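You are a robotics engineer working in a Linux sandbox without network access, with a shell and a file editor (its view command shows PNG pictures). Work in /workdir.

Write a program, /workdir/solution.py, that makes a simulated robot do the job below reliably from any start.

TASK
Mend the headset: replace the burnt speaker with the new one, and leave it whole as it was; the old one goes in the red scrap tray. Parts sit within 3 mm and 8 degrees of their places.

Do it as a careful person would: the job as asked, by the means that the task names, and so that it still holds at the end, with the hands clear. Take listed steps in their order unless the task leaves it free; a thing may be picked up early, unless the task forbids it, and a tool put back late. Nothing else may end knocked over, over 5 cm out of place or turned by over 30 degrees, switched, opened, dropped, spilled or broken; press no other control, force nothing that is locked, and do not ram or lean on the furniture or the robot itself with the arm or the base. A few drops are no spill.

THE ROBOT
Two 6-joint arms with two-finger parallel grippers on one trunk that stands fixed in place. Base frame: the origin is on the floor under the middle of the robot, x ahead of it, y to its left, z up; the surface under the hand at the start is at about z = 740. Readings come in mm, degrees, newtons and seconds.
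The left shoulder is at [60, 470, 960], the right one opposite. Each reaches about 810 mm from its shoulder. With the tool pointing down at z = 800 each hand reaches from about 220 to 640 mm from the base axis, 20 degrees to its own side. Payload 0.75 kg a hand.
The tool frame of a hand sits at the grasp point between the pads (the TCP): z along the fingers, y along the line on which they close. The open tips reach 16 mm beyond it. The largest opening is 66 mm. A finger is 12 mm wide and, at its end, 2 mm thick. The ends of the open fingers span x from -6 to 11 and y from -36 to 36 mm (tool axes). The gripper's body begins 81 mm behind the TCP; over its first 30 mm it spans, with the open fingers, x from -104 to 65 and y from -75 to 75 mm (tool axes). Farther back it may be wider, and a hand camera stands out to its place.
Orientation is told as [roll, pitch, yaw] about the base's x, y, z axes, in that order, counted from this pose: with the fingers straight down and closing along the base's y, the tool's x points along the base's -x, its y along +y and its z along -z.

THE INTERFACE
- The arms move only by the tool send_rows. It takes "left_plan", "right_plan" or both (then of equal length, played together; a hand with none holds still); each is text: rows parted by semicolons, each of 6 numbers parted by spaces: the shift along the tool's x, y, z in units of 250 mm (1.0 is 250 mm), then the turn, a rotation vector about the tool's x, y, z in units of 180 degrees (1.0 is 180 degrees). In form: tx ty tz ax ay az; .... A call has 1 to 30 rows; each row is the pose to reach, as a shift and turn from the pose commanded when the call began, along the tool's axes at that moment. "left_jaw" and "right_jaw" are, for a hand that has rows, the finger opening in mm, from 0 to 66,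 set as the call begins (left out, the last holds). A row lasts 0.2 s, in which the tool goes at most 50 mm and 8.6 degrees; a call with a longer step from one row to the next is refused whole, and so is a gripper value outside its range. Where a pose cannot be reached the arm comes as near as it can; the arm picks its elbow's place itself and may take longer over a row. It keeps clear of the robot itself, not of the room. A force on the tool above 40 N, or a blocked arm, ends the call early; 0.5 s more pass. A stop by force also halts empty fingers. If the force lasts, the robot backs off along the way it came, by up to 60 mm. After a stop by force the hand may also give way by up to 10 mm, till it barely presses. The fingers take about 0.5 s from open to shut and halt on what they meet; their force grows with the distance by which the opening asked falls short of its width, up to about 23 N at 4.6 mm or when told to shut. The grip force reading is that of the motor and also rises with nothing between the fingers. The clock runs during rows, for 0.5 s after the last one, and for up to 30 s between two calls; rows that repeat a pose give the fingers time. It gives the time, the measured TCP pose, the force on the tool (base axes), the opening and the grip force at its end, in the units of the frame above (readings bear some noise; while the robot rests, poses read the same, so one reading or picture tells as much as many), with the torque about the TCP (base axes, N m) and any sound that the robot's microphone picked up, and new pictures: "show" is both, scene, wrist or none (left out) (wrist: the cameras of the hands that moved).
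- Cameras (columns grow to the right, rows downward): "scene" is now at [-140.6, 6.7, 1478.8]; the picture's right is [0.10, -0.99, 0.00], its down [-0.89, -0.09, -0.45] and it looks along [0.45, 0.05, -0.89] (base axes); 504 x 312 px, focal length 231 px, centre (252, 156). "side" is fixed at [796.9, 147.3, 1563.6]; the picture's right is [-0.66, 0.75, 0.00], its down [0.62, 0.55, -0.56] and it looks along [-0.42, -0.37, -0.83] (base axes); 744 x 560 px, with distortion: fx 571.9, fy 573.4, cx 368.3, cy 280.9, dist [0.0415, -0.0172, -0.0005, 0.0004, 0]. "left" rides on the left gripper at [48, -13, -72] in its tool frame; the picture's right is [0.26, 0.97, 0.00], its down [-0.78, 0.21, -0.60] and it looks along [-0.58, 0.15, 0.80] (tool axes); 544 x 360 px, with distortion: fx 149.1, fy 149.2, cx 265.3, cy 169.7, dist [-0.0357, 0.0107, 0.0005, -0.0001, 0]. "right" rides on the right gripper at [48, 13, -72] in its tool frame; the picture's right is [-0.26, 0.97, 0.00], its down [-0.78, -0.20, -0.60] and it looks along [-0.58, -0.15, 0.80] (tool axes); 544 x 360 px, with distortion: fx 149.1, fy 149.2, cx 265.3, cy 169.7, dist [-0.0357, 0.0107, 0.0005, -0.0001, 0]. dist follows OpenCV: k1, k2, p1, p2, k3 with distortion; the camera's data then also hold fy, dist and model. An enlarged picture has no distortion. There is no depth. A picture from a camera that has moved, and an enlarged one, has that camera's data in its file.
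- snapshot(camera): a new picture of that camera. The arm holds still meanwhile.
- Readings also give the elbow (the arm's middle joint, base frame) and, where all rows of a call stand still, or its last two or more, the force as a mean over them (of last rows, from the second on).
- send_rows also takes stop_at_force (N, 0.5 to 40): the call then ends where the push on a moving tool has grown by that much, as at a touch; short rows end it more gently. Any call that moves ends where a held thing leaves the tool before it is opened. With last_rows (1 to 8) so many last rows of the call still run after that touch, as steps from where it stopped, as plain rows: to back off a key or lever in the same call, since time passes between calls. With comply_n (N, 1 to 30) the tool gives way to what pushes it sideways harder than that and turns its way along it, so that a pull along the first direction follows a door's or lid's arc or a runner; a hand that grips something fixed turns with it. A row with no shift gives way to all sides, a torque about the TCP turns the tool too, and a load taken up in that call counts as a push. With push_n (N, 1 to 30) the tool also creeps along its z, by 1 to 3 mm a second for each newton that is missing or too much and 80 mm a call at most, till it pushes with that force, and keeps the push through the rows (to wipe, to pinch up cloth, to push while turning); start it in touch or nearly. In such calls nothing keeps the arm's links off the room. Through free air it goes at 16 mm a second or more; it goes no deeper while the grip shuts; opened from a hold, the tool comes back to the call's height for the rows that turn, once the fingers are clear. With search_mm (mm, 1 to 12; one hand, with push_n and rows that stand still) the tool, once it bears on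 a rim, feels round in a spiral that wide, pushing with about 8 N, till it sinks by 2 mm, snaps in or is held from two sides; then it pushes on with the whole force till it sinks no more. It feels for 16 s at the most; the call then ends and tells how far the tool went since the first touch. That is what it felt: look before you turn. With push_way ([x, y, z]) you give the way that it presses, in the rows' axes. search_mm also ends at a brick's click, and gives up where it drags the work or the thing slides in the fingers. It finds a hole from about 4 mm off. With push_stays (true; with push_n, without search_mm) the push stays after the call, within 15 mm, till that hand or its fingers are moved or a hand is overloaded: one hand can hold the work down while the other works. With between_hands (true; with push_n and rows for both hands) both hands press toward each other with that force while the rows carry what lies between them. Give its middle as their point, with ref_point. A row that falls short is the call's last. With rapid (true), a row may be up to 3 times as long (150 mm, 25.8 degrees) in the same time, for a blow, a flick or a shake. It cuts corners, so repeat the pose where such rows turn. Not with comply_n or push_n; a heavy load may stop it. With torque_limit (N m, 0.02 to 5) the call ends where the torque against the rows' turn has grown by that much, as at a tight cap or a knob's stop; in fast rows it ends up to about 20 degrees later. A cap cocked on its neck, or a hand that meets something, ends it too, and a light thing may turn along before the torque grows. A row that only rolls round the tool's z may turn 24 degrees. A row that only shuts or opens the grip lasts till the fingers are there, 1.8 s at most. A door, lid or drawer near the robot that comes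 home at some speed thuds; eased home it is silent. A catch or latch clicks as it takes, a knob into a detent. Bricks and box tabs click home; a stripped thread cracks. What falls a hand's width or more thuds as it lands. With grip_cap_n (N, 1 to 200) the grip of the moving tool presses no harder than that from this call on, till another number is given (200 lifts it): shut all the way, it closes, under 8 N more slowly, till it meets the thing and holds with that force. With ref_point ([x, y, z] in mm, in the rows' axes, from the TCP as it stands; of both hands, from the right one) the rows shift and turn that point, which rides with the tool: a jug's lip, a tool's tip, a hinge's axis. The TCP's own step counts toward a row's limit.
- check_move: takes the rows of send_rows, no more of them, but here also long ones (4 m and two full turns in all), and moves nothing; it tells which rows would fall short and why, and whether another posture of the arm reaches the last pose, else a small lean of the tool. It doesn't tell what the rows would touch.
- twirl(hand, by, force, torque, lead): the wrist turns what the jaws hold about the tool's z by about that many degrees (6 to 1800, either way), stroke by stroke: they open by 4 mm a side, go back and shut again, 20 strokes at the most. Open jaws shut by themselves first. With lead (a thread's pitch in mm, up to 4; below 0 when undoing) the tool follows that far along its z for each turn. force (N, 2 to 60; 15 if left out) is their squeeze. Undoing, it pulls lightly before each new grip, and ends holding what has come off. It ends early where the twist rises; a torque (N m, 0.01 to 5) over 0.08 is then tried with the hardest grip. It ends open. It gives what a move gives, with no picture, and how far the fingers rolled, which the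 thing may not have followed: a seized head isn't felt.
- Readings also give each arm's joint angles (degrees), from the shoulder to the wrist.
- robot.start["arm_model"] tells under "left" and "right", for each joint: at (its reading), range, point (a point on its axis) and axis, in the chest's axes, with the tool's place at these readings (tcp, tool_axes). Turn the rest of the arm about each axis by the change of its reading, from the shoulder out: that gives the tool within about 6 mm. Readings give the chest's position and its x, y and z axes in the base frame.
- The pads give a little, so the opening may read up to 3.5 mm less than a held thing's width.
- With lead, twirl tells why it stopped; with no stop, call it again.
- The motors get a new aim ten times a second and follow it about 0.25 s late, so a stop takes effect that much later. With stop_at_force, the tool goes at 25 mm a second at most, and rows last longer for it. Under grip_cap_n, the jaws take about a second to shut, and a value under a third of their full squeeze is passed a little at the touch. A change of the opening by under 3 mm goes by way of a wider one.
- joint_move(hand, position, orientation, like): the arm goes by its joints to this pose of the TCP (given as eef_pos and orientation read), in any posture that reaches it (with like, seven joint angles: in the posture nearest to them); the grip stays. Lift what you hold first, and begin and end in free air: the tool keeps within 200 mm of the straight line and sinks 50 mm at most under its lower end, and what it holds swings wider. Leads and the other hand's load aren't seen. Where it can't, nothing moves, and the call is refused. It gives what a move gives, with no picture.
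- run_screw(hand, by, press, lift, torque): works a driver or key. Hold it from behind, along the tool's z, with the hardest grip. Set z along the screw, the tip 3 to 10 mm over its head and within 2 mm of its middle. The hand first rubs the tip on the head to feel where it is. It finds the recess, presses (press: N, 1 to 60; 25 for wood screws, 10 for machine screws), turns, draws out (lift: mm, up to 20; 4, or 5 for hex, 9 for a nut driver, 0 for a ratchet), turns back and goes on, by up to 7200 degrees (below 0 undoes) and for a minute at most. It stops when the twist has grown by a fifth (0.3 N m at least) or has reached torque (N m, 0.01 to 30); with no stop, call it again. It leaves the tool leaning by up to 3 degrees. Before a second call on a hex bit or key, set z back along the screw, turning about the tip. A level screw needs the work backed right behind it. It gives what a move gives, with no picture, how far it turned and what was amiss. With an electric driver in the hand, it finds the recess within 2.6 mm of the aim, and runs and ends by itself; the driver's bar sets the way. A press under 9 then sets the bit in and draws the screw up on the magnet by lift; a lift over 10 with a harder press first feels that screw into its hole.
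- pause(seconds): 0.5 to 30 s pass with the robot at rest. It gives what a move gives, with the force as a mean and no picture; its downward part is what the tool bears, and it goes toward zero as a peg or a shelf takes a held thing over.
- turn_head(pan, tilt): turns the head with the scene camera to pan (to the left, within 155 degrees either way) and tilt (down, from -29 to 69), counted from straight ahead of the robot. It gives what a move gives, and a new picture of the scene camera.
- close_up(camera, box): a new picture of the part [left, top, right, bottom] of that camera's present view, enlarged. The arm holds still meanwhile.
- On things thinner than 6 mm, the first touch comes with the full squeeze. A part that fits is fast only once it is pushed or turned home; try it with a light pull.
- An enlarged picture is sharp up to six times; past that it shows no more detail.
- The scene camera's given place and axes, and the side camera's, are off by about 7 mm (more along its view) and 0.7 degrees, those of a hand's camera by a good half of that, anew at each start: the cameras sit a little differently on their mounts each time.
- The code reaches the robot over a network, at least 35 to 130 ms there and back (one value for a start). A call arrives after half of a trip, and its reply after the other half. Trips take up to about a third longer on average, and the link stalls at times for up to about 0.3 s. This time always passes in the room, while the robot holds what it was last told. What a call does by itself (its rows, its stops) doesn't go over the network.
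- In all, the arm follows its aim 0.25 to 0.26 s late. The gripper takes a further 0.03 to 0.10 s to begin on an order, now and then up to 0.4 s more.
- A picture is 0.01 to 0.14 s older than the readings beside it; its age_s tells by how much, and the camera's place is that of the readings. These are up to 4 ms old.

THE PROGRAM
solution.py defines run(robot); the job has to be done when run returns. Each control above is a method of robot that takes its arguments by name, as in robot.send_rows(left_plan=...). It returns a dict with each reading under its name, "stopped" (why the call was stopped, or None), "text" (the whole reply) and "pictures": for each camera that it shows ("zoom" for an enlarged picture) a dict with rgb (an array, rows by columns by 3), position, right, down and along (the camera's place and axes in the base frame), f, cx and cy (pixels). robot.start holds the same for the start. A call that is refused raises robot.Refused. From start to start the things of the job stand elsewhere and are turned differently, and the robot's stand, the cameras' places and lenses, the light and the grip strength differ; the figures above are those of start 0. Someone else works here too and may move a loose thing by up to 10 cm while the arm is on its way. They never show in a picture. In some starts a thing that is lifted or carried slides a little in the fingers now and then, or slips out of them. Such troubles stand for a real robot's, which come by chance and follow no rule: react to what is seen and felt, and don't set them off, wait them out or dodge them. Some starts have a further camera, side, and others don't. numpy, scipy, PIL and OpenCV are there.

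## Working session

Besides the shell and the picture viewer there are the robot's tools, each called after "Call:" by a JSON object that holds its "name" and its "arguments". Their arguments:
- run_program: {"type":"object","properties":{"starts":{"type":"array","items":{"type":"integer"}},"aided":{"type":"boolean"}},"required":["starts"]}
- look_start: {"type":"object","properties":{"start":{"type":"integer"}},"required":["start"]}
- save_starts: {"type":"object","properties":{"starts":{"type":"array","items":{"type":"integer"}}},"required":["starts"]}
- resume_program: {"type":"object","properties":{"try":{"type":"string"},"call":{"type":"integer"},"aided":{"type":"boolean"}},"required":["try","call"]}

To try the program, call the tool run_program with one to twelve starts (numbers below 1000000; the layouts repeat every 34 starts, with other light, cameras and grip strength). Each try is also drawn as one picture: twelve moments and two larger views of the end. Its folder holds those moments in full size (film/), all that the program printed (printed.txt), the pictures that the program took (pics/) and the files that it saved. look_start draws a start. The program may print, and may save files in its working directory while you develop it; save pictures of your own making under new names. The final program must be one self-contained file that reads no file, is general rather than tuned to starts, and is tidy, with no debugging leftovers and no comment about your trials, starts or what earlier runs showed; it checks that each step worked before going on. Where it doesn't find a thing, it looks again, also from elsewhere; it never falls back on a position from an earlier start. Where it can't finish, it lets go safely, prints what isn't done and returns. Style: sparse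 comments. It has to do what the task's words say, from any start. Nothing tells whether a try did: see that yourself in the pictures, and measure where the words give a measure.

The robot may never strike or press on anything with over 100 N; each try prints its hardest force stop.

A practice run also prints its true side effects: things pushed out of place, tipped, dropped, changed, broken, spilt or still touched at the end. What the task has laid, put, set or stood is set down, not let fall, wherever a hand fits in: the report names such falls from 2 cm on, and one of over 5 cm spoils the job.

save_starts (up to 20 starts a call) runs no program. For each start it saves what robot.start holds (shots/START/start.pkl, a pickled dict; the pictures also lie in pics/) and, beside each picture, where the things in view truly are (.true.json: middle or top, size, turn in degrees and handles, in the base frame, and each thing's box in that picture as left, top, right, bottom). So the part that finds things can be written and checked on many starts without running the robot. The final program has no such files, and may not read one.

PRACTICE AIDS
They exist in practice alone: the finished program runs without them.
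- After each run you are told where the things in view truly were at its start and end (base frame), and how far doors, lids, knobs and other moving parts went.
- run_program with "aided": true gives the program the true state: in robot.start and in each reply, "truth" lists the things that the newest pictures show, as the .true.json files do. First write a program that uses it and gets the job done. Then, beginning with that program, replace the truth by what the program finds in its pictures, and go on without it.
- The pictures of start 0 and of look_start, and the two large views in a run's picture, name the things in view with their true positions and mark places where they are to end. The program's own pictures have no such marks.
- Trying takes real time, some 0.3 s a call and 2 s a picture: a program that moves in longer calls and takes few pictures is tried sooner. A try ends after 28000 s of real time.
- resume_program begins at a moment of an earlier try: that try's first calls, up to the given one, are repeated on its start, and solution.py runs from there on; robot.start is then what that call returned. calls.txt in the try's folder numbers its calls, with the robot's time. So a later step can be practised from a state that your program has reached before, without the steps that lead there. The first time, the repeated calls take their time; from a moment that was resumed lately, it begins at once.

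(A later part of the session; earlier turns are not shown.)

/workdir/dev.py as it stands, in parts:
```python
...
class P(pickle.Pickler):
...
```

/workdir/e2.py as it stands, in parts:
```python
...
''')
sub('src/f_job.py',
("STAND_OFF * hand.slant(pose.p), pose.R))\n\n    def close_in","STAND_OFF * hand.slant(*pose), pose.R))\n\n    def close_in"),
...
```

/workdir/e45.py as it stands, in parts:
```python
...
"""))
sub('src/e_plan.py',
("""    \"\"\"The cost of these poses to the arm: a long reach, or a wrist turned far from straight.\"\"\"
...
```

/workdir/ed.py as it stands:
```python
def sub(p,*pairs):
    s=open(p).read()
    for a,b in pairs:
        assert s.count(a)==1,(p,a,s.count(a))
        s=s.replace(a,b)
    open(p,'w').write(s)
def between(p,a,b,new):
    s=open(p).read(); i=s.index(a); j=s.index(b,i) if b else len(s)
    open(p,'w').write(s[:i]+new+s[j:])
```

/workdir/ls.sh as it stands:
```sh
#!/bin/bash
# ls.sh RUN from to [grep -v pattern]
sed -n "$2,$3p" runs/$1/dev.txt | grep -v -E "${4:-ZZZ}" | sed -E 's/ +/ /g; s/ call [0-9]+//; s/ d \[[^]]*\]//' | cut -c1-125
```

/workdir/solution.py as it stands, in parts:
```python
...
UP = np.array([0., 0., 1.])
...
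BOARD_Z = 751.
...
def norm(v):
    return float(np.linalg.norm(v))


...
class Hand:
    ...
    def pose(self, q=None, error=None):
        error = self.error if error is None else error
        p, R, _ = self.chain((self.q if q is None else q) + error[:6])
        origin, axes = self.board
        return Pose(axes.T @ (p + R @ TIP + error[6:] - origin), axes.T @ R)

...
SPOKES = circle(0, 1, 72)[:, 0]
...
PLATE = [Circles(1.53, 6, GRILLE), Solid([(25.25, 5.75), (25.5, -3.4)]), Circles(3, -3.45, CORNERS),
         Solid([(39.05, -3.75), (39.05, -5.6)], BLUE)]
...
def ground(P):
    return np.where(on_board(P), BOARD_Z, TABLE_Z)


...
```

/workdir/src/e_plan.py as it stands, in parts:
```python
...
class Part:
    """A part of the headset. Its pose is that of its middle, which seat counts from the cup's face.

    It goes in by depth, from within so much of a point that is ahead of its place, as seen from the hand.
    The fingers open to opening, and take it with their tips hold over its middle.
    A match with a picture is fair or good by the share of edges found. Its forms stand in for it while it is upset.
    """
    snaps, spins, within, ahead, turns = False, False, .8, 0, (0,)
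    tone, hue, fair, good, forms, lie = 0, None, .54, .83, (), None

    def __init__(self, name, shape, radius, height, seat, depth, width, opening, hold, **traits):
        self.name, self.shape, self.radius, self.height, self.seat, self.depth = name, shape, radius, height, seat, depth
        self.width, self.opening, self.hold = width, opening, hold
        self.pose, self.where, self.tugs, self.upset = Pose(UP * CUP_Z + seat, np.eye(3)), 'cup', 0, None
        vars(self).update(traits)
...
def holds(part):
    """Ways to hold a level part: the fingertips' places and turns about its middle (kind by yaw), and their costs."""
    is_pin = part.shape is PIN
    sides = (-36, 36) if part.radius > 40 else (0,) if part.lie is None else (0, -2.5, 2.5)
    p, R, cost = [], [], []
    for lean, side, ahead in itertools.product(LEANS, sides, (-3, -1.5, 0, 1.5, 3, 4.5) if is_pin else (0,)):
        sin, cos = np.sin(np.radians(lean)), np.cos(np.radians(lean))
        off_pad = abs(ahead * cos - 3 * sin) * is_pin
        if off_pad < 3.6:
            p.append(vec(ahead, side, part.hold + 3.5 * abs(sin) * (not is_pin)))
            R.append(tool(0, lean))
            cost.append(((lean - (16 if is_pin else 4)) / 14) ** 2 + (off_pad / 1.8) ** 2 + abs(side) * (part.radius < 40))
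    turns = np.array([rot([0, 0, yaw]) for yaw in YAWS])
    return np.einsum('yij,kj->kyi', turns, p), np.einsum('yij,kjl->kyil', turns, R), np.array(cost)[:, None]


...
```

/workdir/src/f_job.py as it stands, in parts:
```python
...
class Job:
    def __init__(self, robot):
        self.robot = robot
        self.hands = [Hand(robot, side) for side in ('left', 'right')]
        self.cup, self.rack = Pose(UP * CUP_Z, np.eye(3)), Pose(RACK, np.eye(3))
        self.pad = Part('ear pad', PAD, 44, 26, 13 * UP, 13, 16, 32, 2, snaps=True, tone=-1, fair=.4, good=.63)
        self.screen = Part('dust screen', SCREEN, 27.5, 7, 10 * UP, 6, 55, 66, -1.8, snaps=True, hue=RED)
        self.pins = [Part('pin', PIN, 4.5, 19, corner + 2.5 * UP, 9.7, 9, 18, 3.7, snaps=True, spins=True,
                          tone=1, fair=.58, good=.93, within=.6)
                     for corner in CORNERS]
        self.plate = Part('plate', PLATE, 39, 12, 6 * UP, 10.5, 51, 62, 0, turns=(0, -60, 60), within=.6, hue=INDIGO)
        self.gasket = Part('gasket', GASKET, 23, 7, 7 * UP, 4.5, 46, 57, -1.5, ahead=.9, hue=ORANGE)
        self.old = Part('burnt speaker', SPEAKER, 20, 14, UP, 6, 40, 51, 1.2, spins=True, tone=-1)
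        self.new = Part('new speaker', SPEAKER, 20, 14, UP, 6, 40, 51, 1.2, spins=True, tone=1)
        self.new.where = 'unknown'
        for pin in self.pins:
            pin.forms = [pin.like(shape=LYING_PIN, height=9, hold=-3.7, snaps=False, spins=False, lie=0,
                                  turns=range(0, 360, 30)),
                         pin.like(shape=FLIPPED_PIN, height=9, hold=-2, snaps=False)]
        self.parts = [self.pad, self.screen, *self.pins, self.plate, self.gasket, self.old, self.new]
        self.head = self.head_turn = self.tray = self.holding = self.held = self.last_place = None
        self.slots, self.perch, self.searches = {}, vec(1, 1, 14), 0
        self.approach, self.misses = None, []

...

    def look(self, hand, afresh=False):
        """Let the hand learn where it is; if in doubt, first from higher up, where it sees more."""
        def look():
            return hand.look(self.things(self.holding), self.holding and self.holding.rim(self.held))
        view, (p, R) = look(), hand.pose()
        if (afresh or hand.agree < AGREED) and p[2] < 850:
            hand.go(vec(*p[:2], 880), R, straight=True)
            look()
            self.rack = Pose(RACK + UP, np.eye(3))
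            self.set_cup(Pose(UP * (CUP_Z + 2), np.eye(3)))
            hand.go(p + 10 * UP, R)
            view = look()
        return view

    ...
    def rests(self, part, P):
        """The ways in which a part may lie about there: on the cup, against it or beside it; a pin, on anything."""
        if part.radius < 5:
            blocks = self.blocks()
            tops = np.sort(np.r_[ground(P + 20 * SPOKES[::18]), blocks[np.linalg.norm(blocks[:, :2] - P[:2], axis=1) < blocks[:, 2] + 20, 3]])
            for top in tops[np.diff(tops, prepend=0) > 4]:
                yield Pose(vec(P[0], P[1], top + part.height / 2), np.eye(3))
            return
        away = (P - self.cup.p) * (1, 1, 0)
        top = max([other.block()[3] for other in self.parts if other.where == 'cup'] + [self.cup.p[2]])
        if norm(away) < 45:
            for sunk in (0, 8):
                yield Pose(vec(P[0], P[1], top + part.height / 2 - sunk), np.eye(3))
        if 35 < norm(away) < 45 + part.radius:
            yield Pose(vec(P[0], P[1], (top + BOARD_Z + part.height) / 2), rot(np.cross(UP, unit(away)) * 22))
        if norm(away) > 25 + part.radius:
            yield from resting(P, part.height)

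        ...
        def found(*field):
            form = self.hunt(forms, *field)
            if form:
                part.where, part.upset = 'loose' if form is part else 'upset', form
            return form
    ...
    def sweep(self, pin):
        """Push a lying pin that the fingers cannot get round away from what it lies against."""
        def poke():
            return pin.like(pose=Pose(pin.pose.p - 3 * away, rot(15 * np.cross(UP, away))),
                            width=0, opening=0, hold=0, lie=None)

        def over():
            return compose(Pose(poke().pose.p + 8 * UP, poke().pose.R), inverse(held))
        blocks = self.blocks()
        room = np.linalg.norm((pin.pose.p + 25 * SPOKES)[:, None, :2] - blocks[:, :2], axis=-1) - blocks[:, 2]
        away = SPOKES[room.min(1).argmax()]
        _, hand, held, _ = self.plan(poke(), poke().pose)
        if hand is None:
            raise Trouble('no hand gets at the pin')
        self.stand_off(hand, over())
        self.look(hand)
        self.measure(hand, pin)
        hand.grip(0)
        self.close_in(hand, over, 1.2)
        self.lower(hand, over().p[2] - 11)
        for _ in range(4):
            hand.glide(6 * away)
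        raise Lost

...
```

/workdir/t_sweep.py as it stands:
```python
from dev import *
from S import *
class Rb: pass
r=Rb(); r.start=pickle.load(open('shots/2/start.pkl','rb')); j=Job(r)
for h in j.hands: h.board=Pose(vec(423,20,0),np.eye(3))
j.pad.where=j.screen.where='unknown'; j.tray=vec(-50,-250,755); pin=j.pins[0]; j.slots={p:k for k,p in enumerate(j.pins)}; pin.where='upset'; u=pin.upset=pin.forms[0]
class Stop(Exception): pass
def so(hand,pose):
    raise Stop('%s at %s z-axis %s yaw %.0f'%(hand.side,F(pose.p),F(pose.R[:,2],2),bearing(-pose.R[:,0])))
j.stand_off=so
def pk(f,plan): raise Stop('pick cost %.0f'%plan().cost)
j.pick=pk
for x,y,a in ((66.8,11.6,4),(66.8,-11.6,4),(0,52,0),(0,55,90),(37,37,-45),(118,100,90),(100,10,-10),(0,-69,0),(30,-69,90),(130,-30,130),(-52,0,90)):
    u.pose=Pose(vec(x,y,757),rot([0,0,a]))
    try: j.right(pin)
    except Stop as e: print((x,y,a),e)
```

Call:
{"name": "run_program", "arguments": {"starts": [308,309,310,311,312,313,314,315,316,318,319,320], "aided": true}}

```text
start 308: the program ran to its end; ended at 657 s after 594 calls; force stops 0; side effects: none; picture: runs/060_start308/film.png
truly, at the start (base frame, mm): new speaker middle [324.0, -85.0, 758.0], turned -99.0 degrees; red dust screen middle [423.0, 20.0, 777.0], turned -90.0 degrees; black ear pad middle [423.0, 20.0, 780.0], turned -90.0 degrees; scrap top [312.0, -232.0, 755.0], turned -158.0 degrees; red scrap tray middle [312.0, -232.0, 760.0], turned -158.0 degrees; black headset middle [482.0, -49.0, 772.0], turned -90.0 degrees; blue project board middle [452.0, 2.0, 765.0], turned -90.0 degrees; green t-shirt middle [619.0, -472.0, 773.0]; yellow basket middle [632.0, -466.0, 770.0], turned -90.0 degrees
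truly, at the end (base frame, mm): new speaker middle [324.0, -85.0, 758.0], turned -99.0 degrees; blue speaker plate middle [423.0, 22.0, 775.0], turned -91.0 degrees; white pin middle [447.0, -2.0, 771.0], turned -91.0 degrees; white pin middle [556.0, 157.0, 762.0], turned -90.0 degrees; white pin middle [557.0, 197.0, 762.0], turned -91.0 degrees; red dust screen middle [504.0, 190.0, 755.0], turned -89.0 degrees; black ear pad middle [363.0, 120.0, 764.0], turned -89.0 degrees; scrap top [312.0, -232.0, 755.0], turned -158.0 degrees; red scrap tray middle [312.0, -232.0, 760.0], turned -158.0 degrees; blue t-shirt middle [619.0, 464.0, 773.0]; green t-shirt middle [619.0, -472.0, 773.0]; cream basket middle [632.0, 470.0, 770.0], turned -90.0 degrees; yellow basket middle [632.0, -466.0, 770.0], turned -90.0 degrees; black headset middle [482.0, -49.0, 773.0], turned -91.0 degrees
Stopped enough

start 309: the program ran to its end; ended at 582 s after 534 calls; force stops 0; side effects: none; picture: runs/060_start309/film.png
truly, at the start (base frame, mm): new speaker middle [321.0, -276.0, 758.0], turned 31.0 degrees; red dust screen middle [373.0, 20.0, 777.0], turned -90.0 degrees; black ear pad middle [373.0, 20.0, 780.0], turned -90.0 degrees; scrap top [437.0, -238.0, 755.0], turned -90.0 degrees; blue project board middle [402.0, 2.0, 765.0], turned -90.0 degrees; black headset middle [432.0, -49.0, 772.0], turned -90.0 degrees; red scrap tray middle [437.0, -238.0, 760.0], turned -90.0 degrees; headset leaflet middle [697.0, -75.0, 873.0], turned -87.0 degrees; green t-shirt middle [570.0, -472.0, 773.0]
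truly, at the end (base frame, mm): new speaker middle [321.0, -276.0, 758.0], turned 31.0 degrees; blue speaker plate middle [374.0, 21.0, 775.0], turned -91.0 degrees; white pin middle [397.0, -2.0, 771.0], turned -91.0 degrees; white pin middle [507.0, 157.0, 762.0], turned -156.0 degrees; white pin middle [507.0, 117.0, 762.0], turned -93.0 degrees; red dust screen middle [411.0, 123.0, 755.0], turned -89.0 degrees; black ear pad middle [310.0, 123.0, 764.0], turned -92.0 degrees; scrap top [437.0, -238.0, 755.0], turned -90.0 degrees; red scrap tray middle [437.0, -238.0, 760.0], turned -90.0 degrees; green t-shirt middle [570.0, -472.0, 773.0]; blue t-shirt middle [569.0, 464.0, 773.0]; yellow basket middle [582.0, -466.0, 770.0], turned -90.0 degrees; cream basket middle [582.0, 470.0, 770.0], turned -90.0 degrees; black headset middle [432.0, -49.0, 773.0], turned -91.0 degrees
Stopped enough

start 310: the program ran to its end; ended at 1066 s after 720 calls; force stops 0; side effects: none; picture: runs/060_start310/film.png
truly, at the start (base frame, mm): new speaker middle [328.0, -184.0, 758.0], turned -30.0 degrees; red dust screen middle [423.0, 20.0, 777.0], turned -90.0 degrees; black ear pad middle [423.0, 20.0, 780.0], turned -90.0 degrees; scrap top [487.0, -238.0, 755.0], turned -90.0 degrees; blue project board middle [452.0, 2.0, 765.0], turned -90.0 degrees; black headset middle [482.0, -49.0, 772.0], turned -90.0 degrees; red scrap tray middle [487.0, -238.0, 760.0], turned -90.0 degrees
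truly, at the end (base frame, mm): new speaker middle [328.0, -184.0, 758.0], turned -30.0 degrees; blue speaker plate middle [424.0, 22.0, 775.0], turned -91.0 degrees; white pin middle [348.0, -39.0, 755.0], turned -115.0 degrees; red dust screen middle [462.0, 121.0, 755.0], turned -90.0 degrees; black ear pad middle [362.0, 122.0, 764.0], turned -91.0 degrees; scrap top [487.0, -238.0, 755.0], turned -90.0 degrees; blue project board middle [452.0, 2.0, 765.0], turned -90.0 degrees; black headset middle [482.0, -49.0, 773.0], turned -91.0 degrees; red scrap tray middle [487.0, -238.0, 760.0], turned -90.0 degrees; green t-shirt middle [619.0, -472.0, 773.0]; yellow basket middle [632.0, -466.0, 770.0], turned -90.0 degrees; headset leaflet middle [781.0, -25.0, 873.0], turned -72.0 degrees
 in g
    try: r=f(self,*a,**k)
           ~^^^^^^^^^^^^^
  File "/workdir/src/c_hand.py", line 292, in zoom
    return self.in_board(self.picture(self.in_board(self.lens).box(P)))
                         ~~~~~~~~~~~~^^^^^^^^^^^^^^^^^^^^^^^^^^^^^^^^^
  File "/workdir/src/c_hand.py", line 209, in picture
    reply = self.robot.close_up(camera=self.side, box=[int(round(v)) for v in box])
  File "/workdir/devrun.py", line 20, in g
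    if STATE['n']>STATE.get('cap',1700): raise RuntimeError('call cap')
                                         ^^^^^^^^^^^^^^^^^^^^^^^^^^^^^^
RuntimeError: call cap

start 311: the program ran to its end; ended at 778 s after 662 calls; force stops 0; side effects: none; picture: runs/060_start311/film.png
truly, at the start (base frame, mm): new speaker middle [393.0, -310.0, 749.0], turned 56.0 degrees; red dust screen middle [423.0, 20.0, 777.0], turned -90.0 degrees; black ear pad middle [423.0, 20.0, 780.0], turned -90.0 degrees; scrap top [487.0, -238.0, 755.0], turned -90.0 degrees; blue project board middle [452.0, 2.0, 765.0], turned -90.0 degrees; black headset middle [482.0, -49.0, 772.0], turned -90.0 degrees; red scrap tray middle [487.0, -238.0, 760.0], turned -90.0 degrees; headset leaflet middle [734.0, -16.0, 873.0], turned -92.0 degrees
truly, at the end (base frame, mm): new speaker middle [393.0, -310.0, 749.0], turned 56.0 degrees; blue speaker plate middle [424.0, 22.0, 776.0], turned -91.0 degrees; white pin middle [447.0, -2.0, 771.0], turned -91.0 degrees; white pin middle [557.0, 117.0, 762.0], turned -96.0 degrees; white pin middle [557.0, 77.0, 762.0], turned -160.0 degrees; white pin middle [556.0, 197.0, 762.0], turned -179.0 degrees; red dust screen middle [463.0, 122.0, 755.0], turned -90.0 degrees; black ear pad middle [362.0, 123.0, 764.0], turned -90.0 degrees; scrap top [487.0, -238.0, 755.0], turned -90.0 degrees; red scrap tray middle [487.0, -238.0, 760.0], turned -90.0 degrees; blue t-shirt middle [619.0, 464.0, 773.0]; green t-shirt middle [619.0, -472.0, 773.0]; cream basket middle [632.0, 470.0, 770.0], turned -90.0 degrees; yellow basket middle [632.0, -466.0, 770.0], turned -90.0 degrees; black headset middle [482.0, -49.0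, 773.0], turned -91.0 degrees
Stopped enough

start 312: the program ran to its end; ended at 411 s after 406 calls; force stops 0; side effects: none; picture: runs/060_start312/film.png
truly, at the start (base frame, mm): new speaker middle [354.0, -243.0, 758.0], turned -61.0 degrees; red dust screen middle [423.0, 20.0, 777.0], turned -90.0 degrees; black ear pad middle [423.0, 20.0, 780.0], turned -90.0 degrees; scrap top [487.0, -238.0, 755.0], turned -90.0 degrees; red scrap tray middle [487.0, -238.0, 760.0], turned -90.0 degrees; black headset middle [482.0, -49.0, 772.0], turned -90.0 degrees; blue project board middle [452.0, 2.0, 765.0], turned -90.0 degrees
truly, at the end (base frame, mm): new speaker middle [354.0, -243.0, 758.0], turned -61.0 degrees; blue speaker plate middle [424.0, 21.0, 775.0], turned -91.0 degrees; white pin middle [447.0, -3.0, 771.0], turned -91.0 degrees; white pin middle [557.0, 117.0, 762.0], turned -80.0 degrees; white pin middle [557.0, 77.0, 762.0], turned -70.0 degrees; white pin middle [557.0, 197.0, 762.0], turned -60.0 degrees; red dust screen middle [463.0, 122.0, 755.0], turned -88.0 degrees; black ear pad middle [363.0, 120.0, 764.0], turned -91.0 degrees; scrap top [487.0, -238.0, 755.0], turned -90.0 degrees; red scrap tray middle [487.0, -238.0, 760.0], turned -90.0 degrees; blue t-shirt middle [619.0, 464.0, 773.0]; green t-shirt middle [619.0, -472.0, 773.0]; cream basket middle [632.0, 470.0, 770.0], turned -90.0 degrees; yellow basket middle [632.0, -466.0, 770.0], turned -90.0 degrees; black headset middle [482.0, -49.0, 773.0], turned -91.0 degrees
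Stopped enough

start 313: the program ran to its end; ended at 722 s after 720 calls; force stops 0; side effects: hp pin4 is still touched; picture: runs/060_start313/film.png
truly, at the start (base frame, mm): new speaker middle [373.0, -309.0, 749.0], turned 12.0 degrees; red dust screen middle [423.0, 20.0, 777.0], turned -90.0 degrees; black ear pad middle [423.0, 20.0, 780.0], turned -90.0 degrees; scrap top [487.0, -238.0, 755.0], turned -90.0 degrees; blue project board middle [452.0, 2.0, 765.0], turned -90.0 degrees; black headset middle [482.0, -49.0, 772.0], turned -90.0 degrees; red scrap tray middle [487.0, -238.0, 760.0], turned -90.0 degrees
truly, at the end (base frame, mm): new speaker middle [373.0, -310.0, 749.0], turned 12.0 degrees; blue speaker plate middle [424.0, 21.0, 775.0], turned -91.0 degrees; white pin middle [557.0, 117.0, 762.0], turned 114.0 degrees; white pin middle [557.0, 77.0, 762.0], turned -99.0 degrees; white pin middle [558.0, 199.0, 786.0], turned -150.0 degrees; red dust screen middle [460.0, 123.0, 755.0], turned -90.0 degrees; black ear pad middle [361.0, 123.0, 764.0], turned -90.0 degrees; scrap top [487.0, -238.0, 755.0], turned -90.0 degrees; blue project board middle [452.0, 2.0, 765.0], turned -90.0 degrees; blue t-shirt middle [619.0, 464.0, 773.0]; headset leaflet middle [782.0, 28.0, 873.0], turned -91.0 degrees; cream basket middle [632.0, 470.0, 770.0], turned -90.0 degrees; black headset middle [482.0, -49.0, 773.0], turned -91.0 degrees; red scrap tray middle [487.0, -238.0, 760.0], turned -90.0 degrees; green t-shirt middle [620.0, -472.0, 773.0]; yellow basket middle [632.0, -466.0, 770.0], turned -90.0 degrees
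 in g
    try: r=f(self,*a,**k)
           ~^^^^^^^^^^^^^
  File "/workdir/src/c_hand.py", line 292, in zoom
    return self.in_board(self.picture(self.in_board(self.lens).box(P)))
                         ~~~~~~~~~~~~^^^^^^^^^^^^^^^^^^^^^^^^^^^^^^^^^
  File "/workdir/src/c_hand.py", line 209, in picture
    reply = self.robot.close_up(camera=self.side, box=[int(round(v)) for v in box])
  File "/workdir/devrun.py", line 20, in g
    if STATE['n']>STATE.get('cap',1700): raise RuntimeError('call cap')
                                         ^^^^^^^^^^^^^^^^^^^^^^^^^^^^^^
RuntimeError: call cap

start 314: the program ran to its end; ended at 585 s after 545 calls; force stops 0; side effects: none; picture: runs/060_start314/film.png
truly, at the start (base frame, mm): new speaker middle [289.0, -124.0, 758.0], turned 32.0 degrees; red dust screen middle [373.0, -30.0, 777.0], turned -90.0 degrees; black ear pad middle [373.0, -30.0, 780.0], turned -90.0 degrees; scrap top [437.0, -288.0, 755.0], turned -90.0 degrees; red scrap tray middle [437.0, -288.0, 760.0], turned -90.0 degrees; black headset middle [432.0, -99.0, 772.0], turned -90.0 degrees; blue project board middle [402.0, -48.0, 765.0], turned -90.0 degrees; green t-shirt middle [569.0, -522.0, 773.0]; yellow basket middle [582.0, -516.0, 770.0], turned -90.0 degrees; headset leaflet middle [683.0, 35.0, 873.0], turned -94.0 degrees
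truly, at the end (base frame, mm): new speaker middle [289.0, -124.0, 758.0], turned 32.0 degrees; blue speaker plate middle [374.0, -29.0, 775.0], turned -91.0 degrees; white pin middle [397.0, -52.0, 771.0], turned -91.0 degrees; white pin middle [507.0, 27.0, 762.0], turned -58.0 degrees; white pin middle [506.0, 147.0, 762.0], turned 24.0 degrees; white pin middle [507.0, 107.0, 762.0], turned -90.0 degrees; red dust screen middle [452.0, -96.0, 755.0], turned -91.0 degrees; black ear pad middle [316.0, -264.0, 764.0], turned -85.0 degrees; scrap top [437.0, -288.0, 755.0], turned -90.0 degrees; red scrap tray middle [437.0, -288.0, 760.0], turned -90.0 degrees; blue t-shirt middle [569.0, 414.0, 773.0]; green t-shirt middle [569.0, -522.0, 773.0]; cream basket middle [582.0, 420.0, 770.0], turned -90.0 degrees; yellow basket middle [582.0, -516.0, 770.0], turned -90.0 degrees; black headset middle [432.0, -99.0, 773.0], turned -91.0 degrees; blue project board middle [402.0, -48.0, 765.0], turned -90.0 degrees
Stopped enough

start 315: the program ran to its end; ended at 655 s after 595 calls; force stops 0; side effects: none; picture: runs/060_start315/film.png
truly, at the start (base frame, mm): new speaker middle [335.0, 68.0, 758.0], turned -20.0 degrees; red dust screen middle [423.0, 20.0, 777.0], turned -90.0 degrees; black ear pad middle [423.0, 20.0, 780.0], turned -90.0 degrees; scrap top [487.0, -238.0, 755.0], turned -90.0 degrees; red scrap tray middle [487.0, -238.0, 760.0], turned -90.0 degrees; black headset middle [482.0, -49.0, 772.0], turned -90.0 degrees; blue project board middle [452.0, 2.0, 765.0], turned -90.0 degrees; green t-shirt middle [619.0, -472.0, 773.0]; yellow basket middle [632.0, -466.0, 770.0], turned -90.0 degrees
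truly, at the end (base frame, mm): new speaker middle [335.0, 68.0, 758.0], turned -20.0 degrees; blue speaker plate middle [423.0, 21.0, 775.0], turned -91.0 degrees; white pin middle [556.0, 157.0, 762.0], turned -89.0 degrees; white pin middle [557.0, 77.0, 762.0], turned 172.0 degrees; white pin middle [556.0, 197.0, 762.0], turned -92.0 degrees; red dust screen middle [354.0, 210.0, 755.0], turned -90.0 degrees; black ear pad middle [458.0, 153.0, 764.0], turned -91.0 degrees; scrap top [487.0, -238.0, 755.0], turned -90.0 degrees; red scrap tray middle [487.0, -238.0, 760.0], turned -90.0 degrees; blue t-shirt middle [619.0, 464.0, 773.0]; green t-shirt middle [619.0, -472.0, 773.0]; cream basket middle [632.0, 470.0, 770.0], turned -90.0 degrees; yellow basket middle [632.0, -466.0, 770.0], turned -90.0 degrees; black headset middle [482.0, -49.0, 773.0], turned -91.0 degrees
Stopped enough

start 316: the program ran to its end; ended at 1653 s after 720 calls; force stops 0; side effects: none; picture: runs/060_start316/film.png
truly, at the start (base frame, mm): new speaker middle [348.0, -230.0, 758.0], turned 142.0 degrees; red dust screen middle [423.0, 20.0, 777.0], turned -90.0 degrees; black ear pad middle [423.0, 20.0, 780.0], turned -90.0 degrees; scrap top [444.0, -281.0, 755.0], turned 18.0 degrees; blue project board middle [452.0, 2.0, 765.0], turned -90.0 degrees; black headset middle [482.0, -49.0, 772.0], turned -90.0 degrees; red scrap tray middle [444.0, -281.0, 760.0], turned 18.0 degrees
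truly, at the end (base frame, mm): new speaker middle [348.0, -230.0, 758.0], turned 142.0 degrees; orange gasket middle [424.0, 21.0, 776.0], turned -91.0 degrees; blue speaker plate middle [424.0, 21.0, 775.0], turned -91.0 degrees; white pin middle [447.0, -3.0, 771.0], turned -91.0 degrees; white pin middle [471.0, 37.0, 755.0], turned -163.0 degrees; red dust screen middle [463.0, 121.0, 755.0], turned -90.0 degrees; black ear pad middle [362.0, 123.0, 764.0], turned -91.0 degrees; burnt speaker middle [424.0, 21.0, 770.0], turned -91.0 degrees; scrap top [444.0, -281.0, 755.0], turned 17.0 degrees; blue project board middle [452.0, 2.0, 765.0], turned -90.0 degrees; black headset middle [482.0, -49.0, 773.0], turned -91.0 degrees; red scrap tray middle [444.0, -281.0, 760.0], turned 17.0 degrees; green t-shirt middle [620.0, -472.0, 773.0]; headset leaflet middle [830.0, -82.0, 873.0], turned -89.0 degrees; yellow basket middle [632.0, -466.0, 770.0], turned -90.0 degrees
e "/workdir/devrun.py", line 65, in drive
    q0,c0,t0=h.q.copy(),h.command.copy(),STATE['t']; dr(h,c)
                                                     ~~^^^^^
  File "/workdir/src/c_hand.py", line 133, in drive
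    reply = self.robot.joint_move(hand=self.side, position=p.tolist(), orientation=angles.tolist(),
                                  like=np.insert(command, 2, 0).tolist())
  File "/workdir/devrun.py", line 20, in g
    if STATE['n']>STATE.get('cap',1700): raise RuntimeError('call cap')
                                         ^^^^^^^^^^^^^^^^^^^^^^^^^^^^^^
RuntimeError: call cap

start 318: the program ran to its end; ended at 655 s after 571 calls; force stops 0; side effects: none; picture: runs/060_start318/film.png
truly, at the start (base frame, mm): new speaker middle [281.0, -114.0, 747.0], turned 9.0 degrees; red dust screen middle [423.0, 20.0, 777.0], turned -90.0 degrees; black ear pad middle [423.0, 20.0, 780.0], turned -90.0 degrees; scrap top [465.0, -235.0, 755.0], turned 160.0 degrees; blue project board middle [452.0, 2.0, 765.0], turned -90.0 degrees; black headset middle [482.0, -49.0, 772.0], turned -90.0 degrees; red scrap tray middle [465.0, -235.0, 760.0], turned 160.0 degrees
truly, at the end (base frame, mm): new speaker middle [281.0, -114.0, 747.0], turned 9.0 degrees; blue speaker plate middle [424.0, 22.0, 775.0], turned -91.0 degrees; white pin middle [447.0, -2.0, 771.0], turned -91.0 degrees; white pin middle [557.0, 117.0, 762.0], turned -112.0 degrees; white pin middle [557.0, 77.0, 762.0], turned -9.0 degrees; white pin middle [557.0, 197.0, 762.0], turned -95.0 degrees; red dust screen middle [460.0, 124.0, 755.0], turned -90.0 degrees; black ear pad middle [361.0, 121.0, 764.0], turned -90.0 degrees; scrap top [465.0, -235.0, 755.0], turned 160.0 degrees; red scrap tray middle [465.0, -235.0, 760.0], turned 160.0 degrees; blue t-shirt middle [619.0, 464.0, 773.0]; green t-shirt middle [619.0, -472.0, 773.0]; cream basket middle [632.0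, 470.0, 770.0], turned -90.0 degrees; yellow basket middle [632.0, -466.0, 770.0], turned -90.0 degrees; black headset middle [482.0, -49.0, 773.0], turned -91.0 degrees
Stopped enough

start 319: the program ran to its end; ended at 605 s after 654 calls; force stops 0; side effects: none; picture: runs/060_start319/film.png
truly, at the start (base frame, mm): new speaker middle [286.0, -243.0, 747.0], turned -14.0 degrees; red dust screen middle [423.0, 20.0, 777.0], turned -90.0 degrees; black ear pad middle [423.0, 20.0, 780.0], turned -90.0 degrees; scrap top [409.0, -270.0, 755.0], turned -79.0 degrees; red scrap tray middle [409.0, -270.0, 760.0], turned -79.0 degrees; blue project board middle [452.0, 2.0, 765.0], turned -90.0 degrees; black headset middle [482.0, -49.0, 772.0], turned -90.0 degrees
truly, at the end (base frame, mm): new speaker middle [286.0, -243.0, 747.0], turned -14.0 degrees; blue speaker plate middle [424.0, 22.0, 775.0], turned -91.0 degrees; white pin middle [447.0, -2.0, 771.0], turned -91.0 degrees; white pin middle [556.0, 117.0, 762.0], turned 175.0 degrees; white pin middle [557.0, 77.0, 762.0], turned 40.0 degrees; white pin middle [556.0, 157.0, 762.0], turned -96.0 degrees; red dust screen middle [461.0, 122.0, 755.0], turned -90.0 degrees; black ear pad middle [365.0, 119.0, 764.0], turned -90.0 degrees; scrap top [409.0, -270.0, 755.0], turned -79.0 degrees; red scrap tray middle [409.0, -270.0, 760.0], turned -79.0 degrees; green t-shirt middle [619.0, -472.0, 773.0]; blue t-shirt middle [619.0, 464.0, 773.0]; yellow basket middle [632.0, -466.0, 770.0], turned -90.0 degrees; cream basket middle [632.0, 470.0, 770.0], turned -90.0 degrees; black headset middle [482.0, -49.0, 773.0], turned -91.0 degrees
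Stopped enough

start 320: the program ran to its end; ended at 414 s after 388 calls; force stops 0; side effects: none; picture: runs/060_start320/film.png
truly, at the start (base frame, mm): new speaker middle [338.0, 56.0, 758.0], turned -35.0 degrees; red dust screen middle [423.0, 20.0, 777.0], turned -90.0 degrees; black ear pad middle [423.0, 20.0, 780.0], turned -90.0 degrees; scrap top [487.0, -238.0, 755.0], turned -90.0 degrees; red scrap tray middle [487.0, -238.0, 760.0], turned -90.0 degrees; black headset middle [482.0, -49.0, 772.0], turned -90.0 degrees; blue project board middle [452.0, 2.0, 765.0], turned -90.0 degrees; green t-shirt middle [619.0, -472.0, 773.0]
truly, at the end (base frame, mm): new speaker middle [338.0, 56.0, 758.0], turned -35.0 degrees; blue speaker plate middle [423.0, 20.0, 775.0], turned -90.0 degrees; white pin middle [446.0, -3.0, 771.0], turned -90.0 degrees; white pin middle [557.0, 77.0, 762.0], turned -49.0 degrees; white pin middle [557.0, 117.0, 762.0], turned -95.0 degrees; white pin middle [557.0, 157.0, 762.0], turned -90.0 degrees; red dust screen middle [461.0, 184.0, 755.0], turned -91.0 degrees; black ear pad middle [383.0, 129.0, 764.0], turned -91.0 degrees; scrap top [487.0, -238.0, 755.0], turned -90.0 degrees; red scrap tray middle [487.0, -238.0, 760.0], turned -90.0 degrees; green t-shirt middle [619.0, -472.0, 773.0]; blue t-shirt middle [619.0, 464.0, 773.0]; yellow basket middle [632.0, -466.0, 770.0], turned -90.0 degrees; cream basket middle [632.0, 470.0, 770.0], turned -90.0 degrees; black headset middle [482.0, -49.0, 773.0], turned -90.0 degrees
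Stopped enough
```

```bash
cd /workdir && cp bak/solution_056.py solution.py && for s in 308 309 310 311 312 313 314 315 316 318 319 320; do echo "$s: $(grep -E "INJECT|hunt \(|SWEEP|SWING|TOPPLE|raised Trouble|TROUBLE|CARRY pin|standing True|RIGHT|END" runs/060_start$s/dev.txt | awk '/CARRY/{printf " |"} /INJECT/{printf " inj"} /RIGHT/{printf " R(%s,%s)", $3,$4} /SWEEP/{printf " SWEEP"} /SWING/{printf " sw"} /TOPPLE/{printf " top"} /raised Trouble/{printf " T"} /standing True/{printf " st"} /TROUBLE/{printf " FAIL"} /END/{printf " %s s", $3}' | tr -d '[' | sed -E 's/\.[0-9]//g')"; done | cut -c1-420
```

```text
308:  | inj | inj R(74,13) SWEEP R(78,22) R(-22,170) sw | inj 1484 s
309:  | inj | inj R(130,76) sw | inj 1288 s
310:  | inj | inj R(81,29) R(124,38) SWEEP R(123,38) SWEEP R(125,38) SWEEP R(124,39) SWEEP R(123,38) SWEEP R(125,38) SWEEP R(138,16) R(153,40) R(-80,-64) sw | inj R(75,29) 2316 s
311:  | inj | inj R(56,35) R(-13,164) sw | inj R(77,-6) SWEEP R(47,-15) SWEEP R(48,-36) R(-72,-55) sw 1716 s
312:  | inj | inj | inj 861 s
313:  | inj R(71,36) top R(-44,181) sw | inj R(116,87) R(-16,171) sw | inj R(82,24) R(-24,177) sw 1571 s
314:  | inj | inj R(110,116) R(-82,121) sw | inj 1232 s
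315:  | inj | inj R(19,52) R(-81,102) sw R(-76,96) sw | inj 1377 s
316:  | inj R(118,131) | inj R(66,25) R(63,12) SWEEP R(65,12) SWEEP R(32,16) R(41,14) T T R(81,-10) SWEEP R(69,2) SWEEP R(71,3) SWEEP R(48,11) SWEEP R(56,5) R(80,-9) SWEEP R(58,-6) T T R(43,15) SWEEP R(44,5) T T R(48,12) SWEEP 3021 s
318:  | inj | inj R(116,114) R(117,108) R(-17,165) sw | inj 1465 s
319:  | inj R(51,-35) R(-83,-65) sw | inj R(98,93) top R(-60,182) top R(-56,189) sw | inj 1212 s
320:  | inj | inj | inj 884 s
```

```bash
cd /workdir && n=$(grep -n "SWEEP" runs/060_start310/dev.txt | sed -n 1p | cut -d: -f1); ./ls.sh 060_start310 $((n-1)) $((n+34)) "search|match|zoom"; n=$(grep -n "SWEEP" runs/060_start316/dev.txt | sed -n 1p | cut -d: -f1); ./ls.sh 060_start316 $((n-1)) $((n+30)) "search|match|zoom"; grep -E "RIGHT" runs/060_start316/dev.txt | sed -E 's/ +/ /g' | cut -c1-110
```

```text
 326.7 RIGHT [124.8 38.5 758.5] t[0.3 -1.9] y-158.5 TRUE [130 39 755] t90 y-70.0
 326.7 SWEEP [124.8 38.5 758.5] t[0.3 -1.9] y-158.5
 326.7 plan left cost 3.0 yaw -22 lean 30 off [-0.2 0.0 0.9] goal [127.8 38.2 758.5]
 384.1 l go [133.0 40.2 810.8] miss [-3.1 -1.6 -1.6] 
 384.9 l go [133.0 40.2 787.5] miss [-0.9 -0.4 -0.9] 
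 384.9 look #62 0.90 jump [-0.8 -0.8 -0.5]
 384.9 measure True [124.0 36.6 758.0] t[0.6 0.3] y-159.7 TRUE [130 39 755] t90 y-70.0
 389.9 grip 0 -> 0.0
 389.9 CLOSE_IN
 390.6 l go [129.7 37.5 777.9] miss [0.4 -0.7 1.3] 
 391.4 l glide [-2.0 0.1 -7.3] miss [2.4 -1.3 3.1] at [130.5 35.6 775.0] 
 392.2 l glide [-3.7 0.8 -8.1] miss [0.1 -0.5 0.1] at [126.9 35.8 767.0] 
 393.0 l glide [0.0 -0.0 -3.7] miss [-0.0 -0.1 0.6] at [126.9 35.7 763.9] 
 393.8 l glide [0.0 -0.0 -4.0] miss [0.3 -0.4 4.0] at [127.1 35.3 763.9] 
 393.8 lowered, short 8.0
 394.6 l glide [-6.0 0.5 0.0] miss [0.0 -0.6 0.0] at [121.2 35.3 763.9] 
 395.4 l glide [-6.0 0.5 0.0] miss [0.7 0.2 0.2] at [115.9 36.0 764.1] 
 396.2 l glide [-6.0 0.5 0.0] miss [-0.1 -0.7 0.6] at [109.8 35.9 764.7] 
 397.0 l glide [-6.0 0.5 0.0] miss [-0.1 -0.1 0.2] at [103.7 36.3 764.9] 
 397.0 raised Lost a part is not in the fingers, or not where it was thought to be
 397.0 raised Lost a part is not in the fingers, or not where it was thought to be
 398.7 l go [103.7 36.3 835.0] miss [0.1 -0.8 1.0] 
 400.5 grip 66 -> 65.9
 400.5 LOCATE ['pin']
 401.8 l go [-1.8 100.3 835.0] miss [0.1 -1.4 2.4] 
 401.8 look #64 0.99 jump [-0.2 0.7 0.3]
 401.8 fit RACK_TOP [133.4 116.9 765.1] t[0.4 -0.4] y0.3 q0.68
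 401.8 hole filled False
 401.8 measure False [133.7 56.9 764.7] t[0.4 -0.4] y0.3 TRUE [130 39 755] t90 y-69.0
 401.8 standing False unknown
 457.8 RIGHT [63.3 12.4 759.6] t[-8.7 -0.4] y-86.5 TRUE [64 18 755] t90 y9.0
 457.8 SWEEP [63.3 12.4 759.6] t[-8.7 -0.4] y-86.5
 457.8 plan left cost 319.8 yaw -103 lean 51 off [0.0 0.5 2.0] goal [63.3 9.4 759.6]
 492.7 l go [10.7 2.4 817.1] miss [1.3 1.3 -1.0] 
 494.2 l go [69.9 10.3 817.1] miss [0.6 1.4 -1.4] 
 495.1 l go [69.9 10.3 789.6] miss [-0.5 0.8 -1.4] 
 495.1 look #89 0.90 jump [0.8 0.3 -0.4]
 495.1 measure True [64.8 13.5 757.1] t[-0.2 0.4] y-81.7 TRUE [64 18 755] t90 y9.0
 512.0 grip 0 -> 0.1
 512.0 CLOSE_IN
 512.9 l go [68.5 11.2 778.1] miss [0.9 0.9 -0.5] 
 513.7 l glide [-2.9 -1.0 -5.5] miss [-0.0 -0.3 -0.1] at [66.4 10.9 772.0] 
 514.5 l glide [-1.6 0.2 -4.9] miss [-1.0 0.3 -0.3] at [63.9 11.4 766.8] 
 515.3 l glide [0.0 -0.0 -3.6] miss [-0.5 -0.6 1.4] at [63.4 10.8 764.7] 
 516.1 l glide [0.0 -0.0 -2.9] miss [0.4 -0.5 2.7] at [63.8 10.2 764.6] 
 516.1 lowered, short 8.5
 516.9 l glide [0.0 6.0 0.0] miss [0.2 -2.8 0.5] at [64.0 13.4 765.0] 
 517.7 l glide [0.0 6.0 0.0] miss [0.9 0.9 1.0] at [64.9 20.3 766.1] 
 518.5 l glide [0.0 6.0 0.0] miss [0.8 -0.3 0.1] at [65.7 26.0 766.1] 
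 519.4 l glide [0.0 6.0 0.0] miss [-0.2 -0.1 -0.1] at [65.5 31.9 766.0] 
 519.4 raised Lost a part is not in the fingers, or not where it was thought to be
 519.4 raised Lost a part is not in the fingers, or not where it was thought to be
 520.3 l go [65.5 31.9 835.0] miss [1.7 0.7 1.3] 
 522.1 grip 66 -> 66.0
 522.1 LOCATE ['pin']
 523.6 l go [34.6 36.9 835.0] miss [-0.0 -0.7 -1.2] 
 525.1 l go [55.6 64.6 835.0] miss [-1.0 -0.8 -0.7] 
 525.1 look #91 1.00 jump [0.4 -0.4 0.8]
 525.1 fit RACK_TOP [134.5 116.6 764.4] t[0.3 -0.6] y0.1 q0.64
 197.2 RIGHT [118.2 131.2 767.5] t[0.6 -3.1] y89.2 TRUE [117 131 760] t0 y-90.0
 384.1 RIGHT [66.8 25.9 756.3] t[-0.2 6.1] y-91.5 TRUE [67 32 755] t90 y179.0
 457.8 RIGHT [63.3 12.4 759.6] t[-8.7 -0.4] y-86.5 TRUE [64 18 755] t90 y9.0
 525.1 RIGHT [65.4 12.2 756.6] t[-0.5 -4.2] y-81.7 TRUE [64 18 755] t90 y9.0
 592.6 RIGHT [32.6 16.6 799.0] t[-5.6 1.3] y-85.4 TRUE [48 17 755] t90 y-170.0
 654.0 RIGHT [41.9 14.0 774.4] t[-6.4 0.6] y-84.6 TRUE [48 17 755] t90 y-170.0
 745.0 RIGHT [81.6 -10.1 762.7] t[-10.6 -11.7] y-174.8 TRUE [48 17 755] t90 y-170.0
 880.4 RIGHT [69.6 2.8 777.4] t[4.5 10.9] y-174.5 TRUE [48 17 755] t90 y-170.0
 949.7 RIGHT [71.5 3.6 776.0] t[-6.6 -9.0] y173.3 TRUE [48 17 755] t90 y-170.0
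1021.6 RIGHT [48.1 11.5 758.6] t[1.6 -0.2] y-79.2 TRUE [48 17 755] t90 y-170.0
1098.8 RIGHT [56.9 5.0 799.0] t[-2.0 -5.4] y-177.2 TRUE [48 17 755] t90 y-170.0
1226.7 RIGHT [80.8 -9.5 763.9] t[1.6 -4.4] y-176.5 TRUE [48 17 755] t90 y-170.0
1309.5 RIGHT [58.1 -6.5 794.7] t[9.0 -2.8] y176.8 TRUE [24 -23 771] t1 y-91.0
1384.9 RIGHT [43.7 15.7 770.1] t[6.5 -1.8] y-78.8 TRUE [48 17 755] t90 y-170.0
1514.4 RIGHT [44.5 5.5 775.3] t[-2.7 -0.3] y-83.9 TRUE [48 17 755] t90 y-163.0
1588.5 RIGHT [48.5 12.3 761.4] t[-0.5 10.4] y-72.4 TRUE [48 17 755] t90 y-163.0
```

```bash
cd /workdir && python3 - <<'E'
from ed import *
sub('src/f_job.py',("""        away = SPOKES[room.min(1).argmax()]
""","""        away = SPOKES[(room.min(1) - 14 * abs(SPOKES @ pin.pose.R[:, 0])).argmax()]
"""),
("""            blocks = self.blocks()
            tops = np.sort(np.r_[ground(P + 20 * SPOKES[::18]), blocks[np.linalg.norm(blocks[:, :2] - P[:2], axis=1) < blocks[:, 2] + 20, 3]])
""","""            tops = np.sort(np.r_[ground(P + 20 * SPOKES[::18]), self.tops(P, 20)])
"""),
("""        blocks = self.blocks()
        under = blocks[np.linalg.norm(blocks[:, :2] - P[:2], axis=1) < blocks[:, 2] + part.radius]
        for z in np.arange(BOARD_Z + 9, min(under[:, 3].max(initial=0), 782) + 6, 10):
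""","""        for z in np.arange(BOARD_Z + 9, min(self.tops(P, part.radius).max(initial=0), 782) + 6, 10):
"""),
("""    def look(self, hand, afresh=False):
""","""    def tops(self, P, radius):
        blocks = self.blocks()
        return blocks[np.linalg.norm(blocks[:, :2] - P[:2], axis=1) < blocks[:, 2] + radius, 3]

    def look(self, hand, afresh=False):
"""),
("""        self.plate = Part('plate', PLATE, 39, 12, 6 * UP, 10.5, 51, 62, 0, turns=(0, -60, 60), within=.6, hue=INDIGO)
""","""        self.plate = Part('plate', PLATE, 39, 12, 6 * UP, 10.5, 51, 62, 0, turns=(0, -60, 60), within=.6, hue=INDIGO)
"""))
sub('src/e_plan.py',("""    A match with a picture is fair or good by the share of edges found. Its forms stand in for it while it is upset.
""","""    It is white or dark by its tone, or has a hue. A match with a picture is fair or good by the share of edges found.
    Its forms stand in for it while it is upset.
"""))
E
cat src/*.py > solution.py; awk 'length>122{print FILENAME": "FNR": "length}' solution.py; wc -l solution.py; python3 -m pyflakes solution.py 2>&1 | head; export OMP_NUM_THREADS=1; python3 -c "import solution" && python3 ev_lost.py t | tail -1; sed -i 's/^for x,y,a in .*/for x,y,a in ((124.8,38.5,-158),(65,12,-82)):/' t_sweep.py; python3 t_sweep.py; grep -n "#" solution.py | grep -v -- "-----" | cut -c1-150
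```

```text
solution.py: 955: 123
2011 solution.py
python3.13: No module named pyflakes
18 ok 0 wrong of 22 mean 3.2 s max 7.4
(124.8, 38.5, -158) left at [123.1 40.2 767.0] z-axis [0.29 -0.22 -0.93] yaw -41
(65, 12, -82) left at [65.2 9.5 767.0] z-axis [-0.09 -0.77 -0.63] yaw -104
230:# Edges are arrays [point, direction along, direction out of the side where the image is higher].
271:# Things that stand in the way are upright cylinders: x, y, radius and top.
313:    # The shadow at the foot of the rack blurs that edge.
436:        # A joint rests at its command plus its sag, less its play in the way it last moved.
567:        # The shoulder has the most play, which is taken up if it is not leading already.
596:        # The camera's told place is a reading of the arm too, once its offset from the noisy others is known.
663:        # If little agrees, the arm may be farther off than thought, or the board may have moved.
691:# A shape lists turned solids (corners r, z about the part's middle) and circles on them, the upper ones first.
755:                # Blur makes tiny holes look smaller than they are.
856:    # From afar the plate's holes are too small to tell.
1022:# How far (mm and degrees) a known thing may seem off after a long move, and after a short one.
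1494:        # The pad is held best with the inner finger down on the screen.
1502:            # A pin in its hole cannot give way, so the hand must centre itself on it first.
1513:            # A hard pull cocks the part, so a fresh grip is tried before a harder pull.
1534:            # A pin stays midway between the fingers, but it slides and swivels there.
1649:            # Later tries aim a little around the place that the pictures give.
1664:                # Held deep, a pin is in once the fingertips touch down.
1685:            # It rides on the speaker's rim, and drops over it once it is moved toward its high side.
1709:        # The pad's catch may let go as the hand eases off, so the pad is pressed till it stays silent.
1736:        # Pad and screen look the same whether they are fast or not.
1786:        # Empty fingers stay shut till they are clear, lest they open inside a ring.
```

```bash
cd /workdir && sed -n 955p solution.py && python3 - <<'E'
from ed import *
sub('src/e_plan.py',("""            cost.append(((lean - (16 if is_pin else 4)) / 14) ** 2 + (off_pad / 1.8) ** 2 + abs(side) * (part.radius < 40))
""","""            cost.append(((lean - (16 if is_pin else 4)) / 14) ** 2 + (off_pad / 1.8) ** 2
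                        + abs(side) * (part.radius < 40))
"""))
E
cat src/*.py > solution.py && python3 -c "import solution" && cp solution.py bak/solution_061.py && awk 'length>122' solution.py | wc -l
```

```text
            cost.append(((lean - (16 if is_pin else 4)) / 14) ** 2 + (off_pad / 1.8) ** 2 + abs(side) * (part.radius < 40))
0
```

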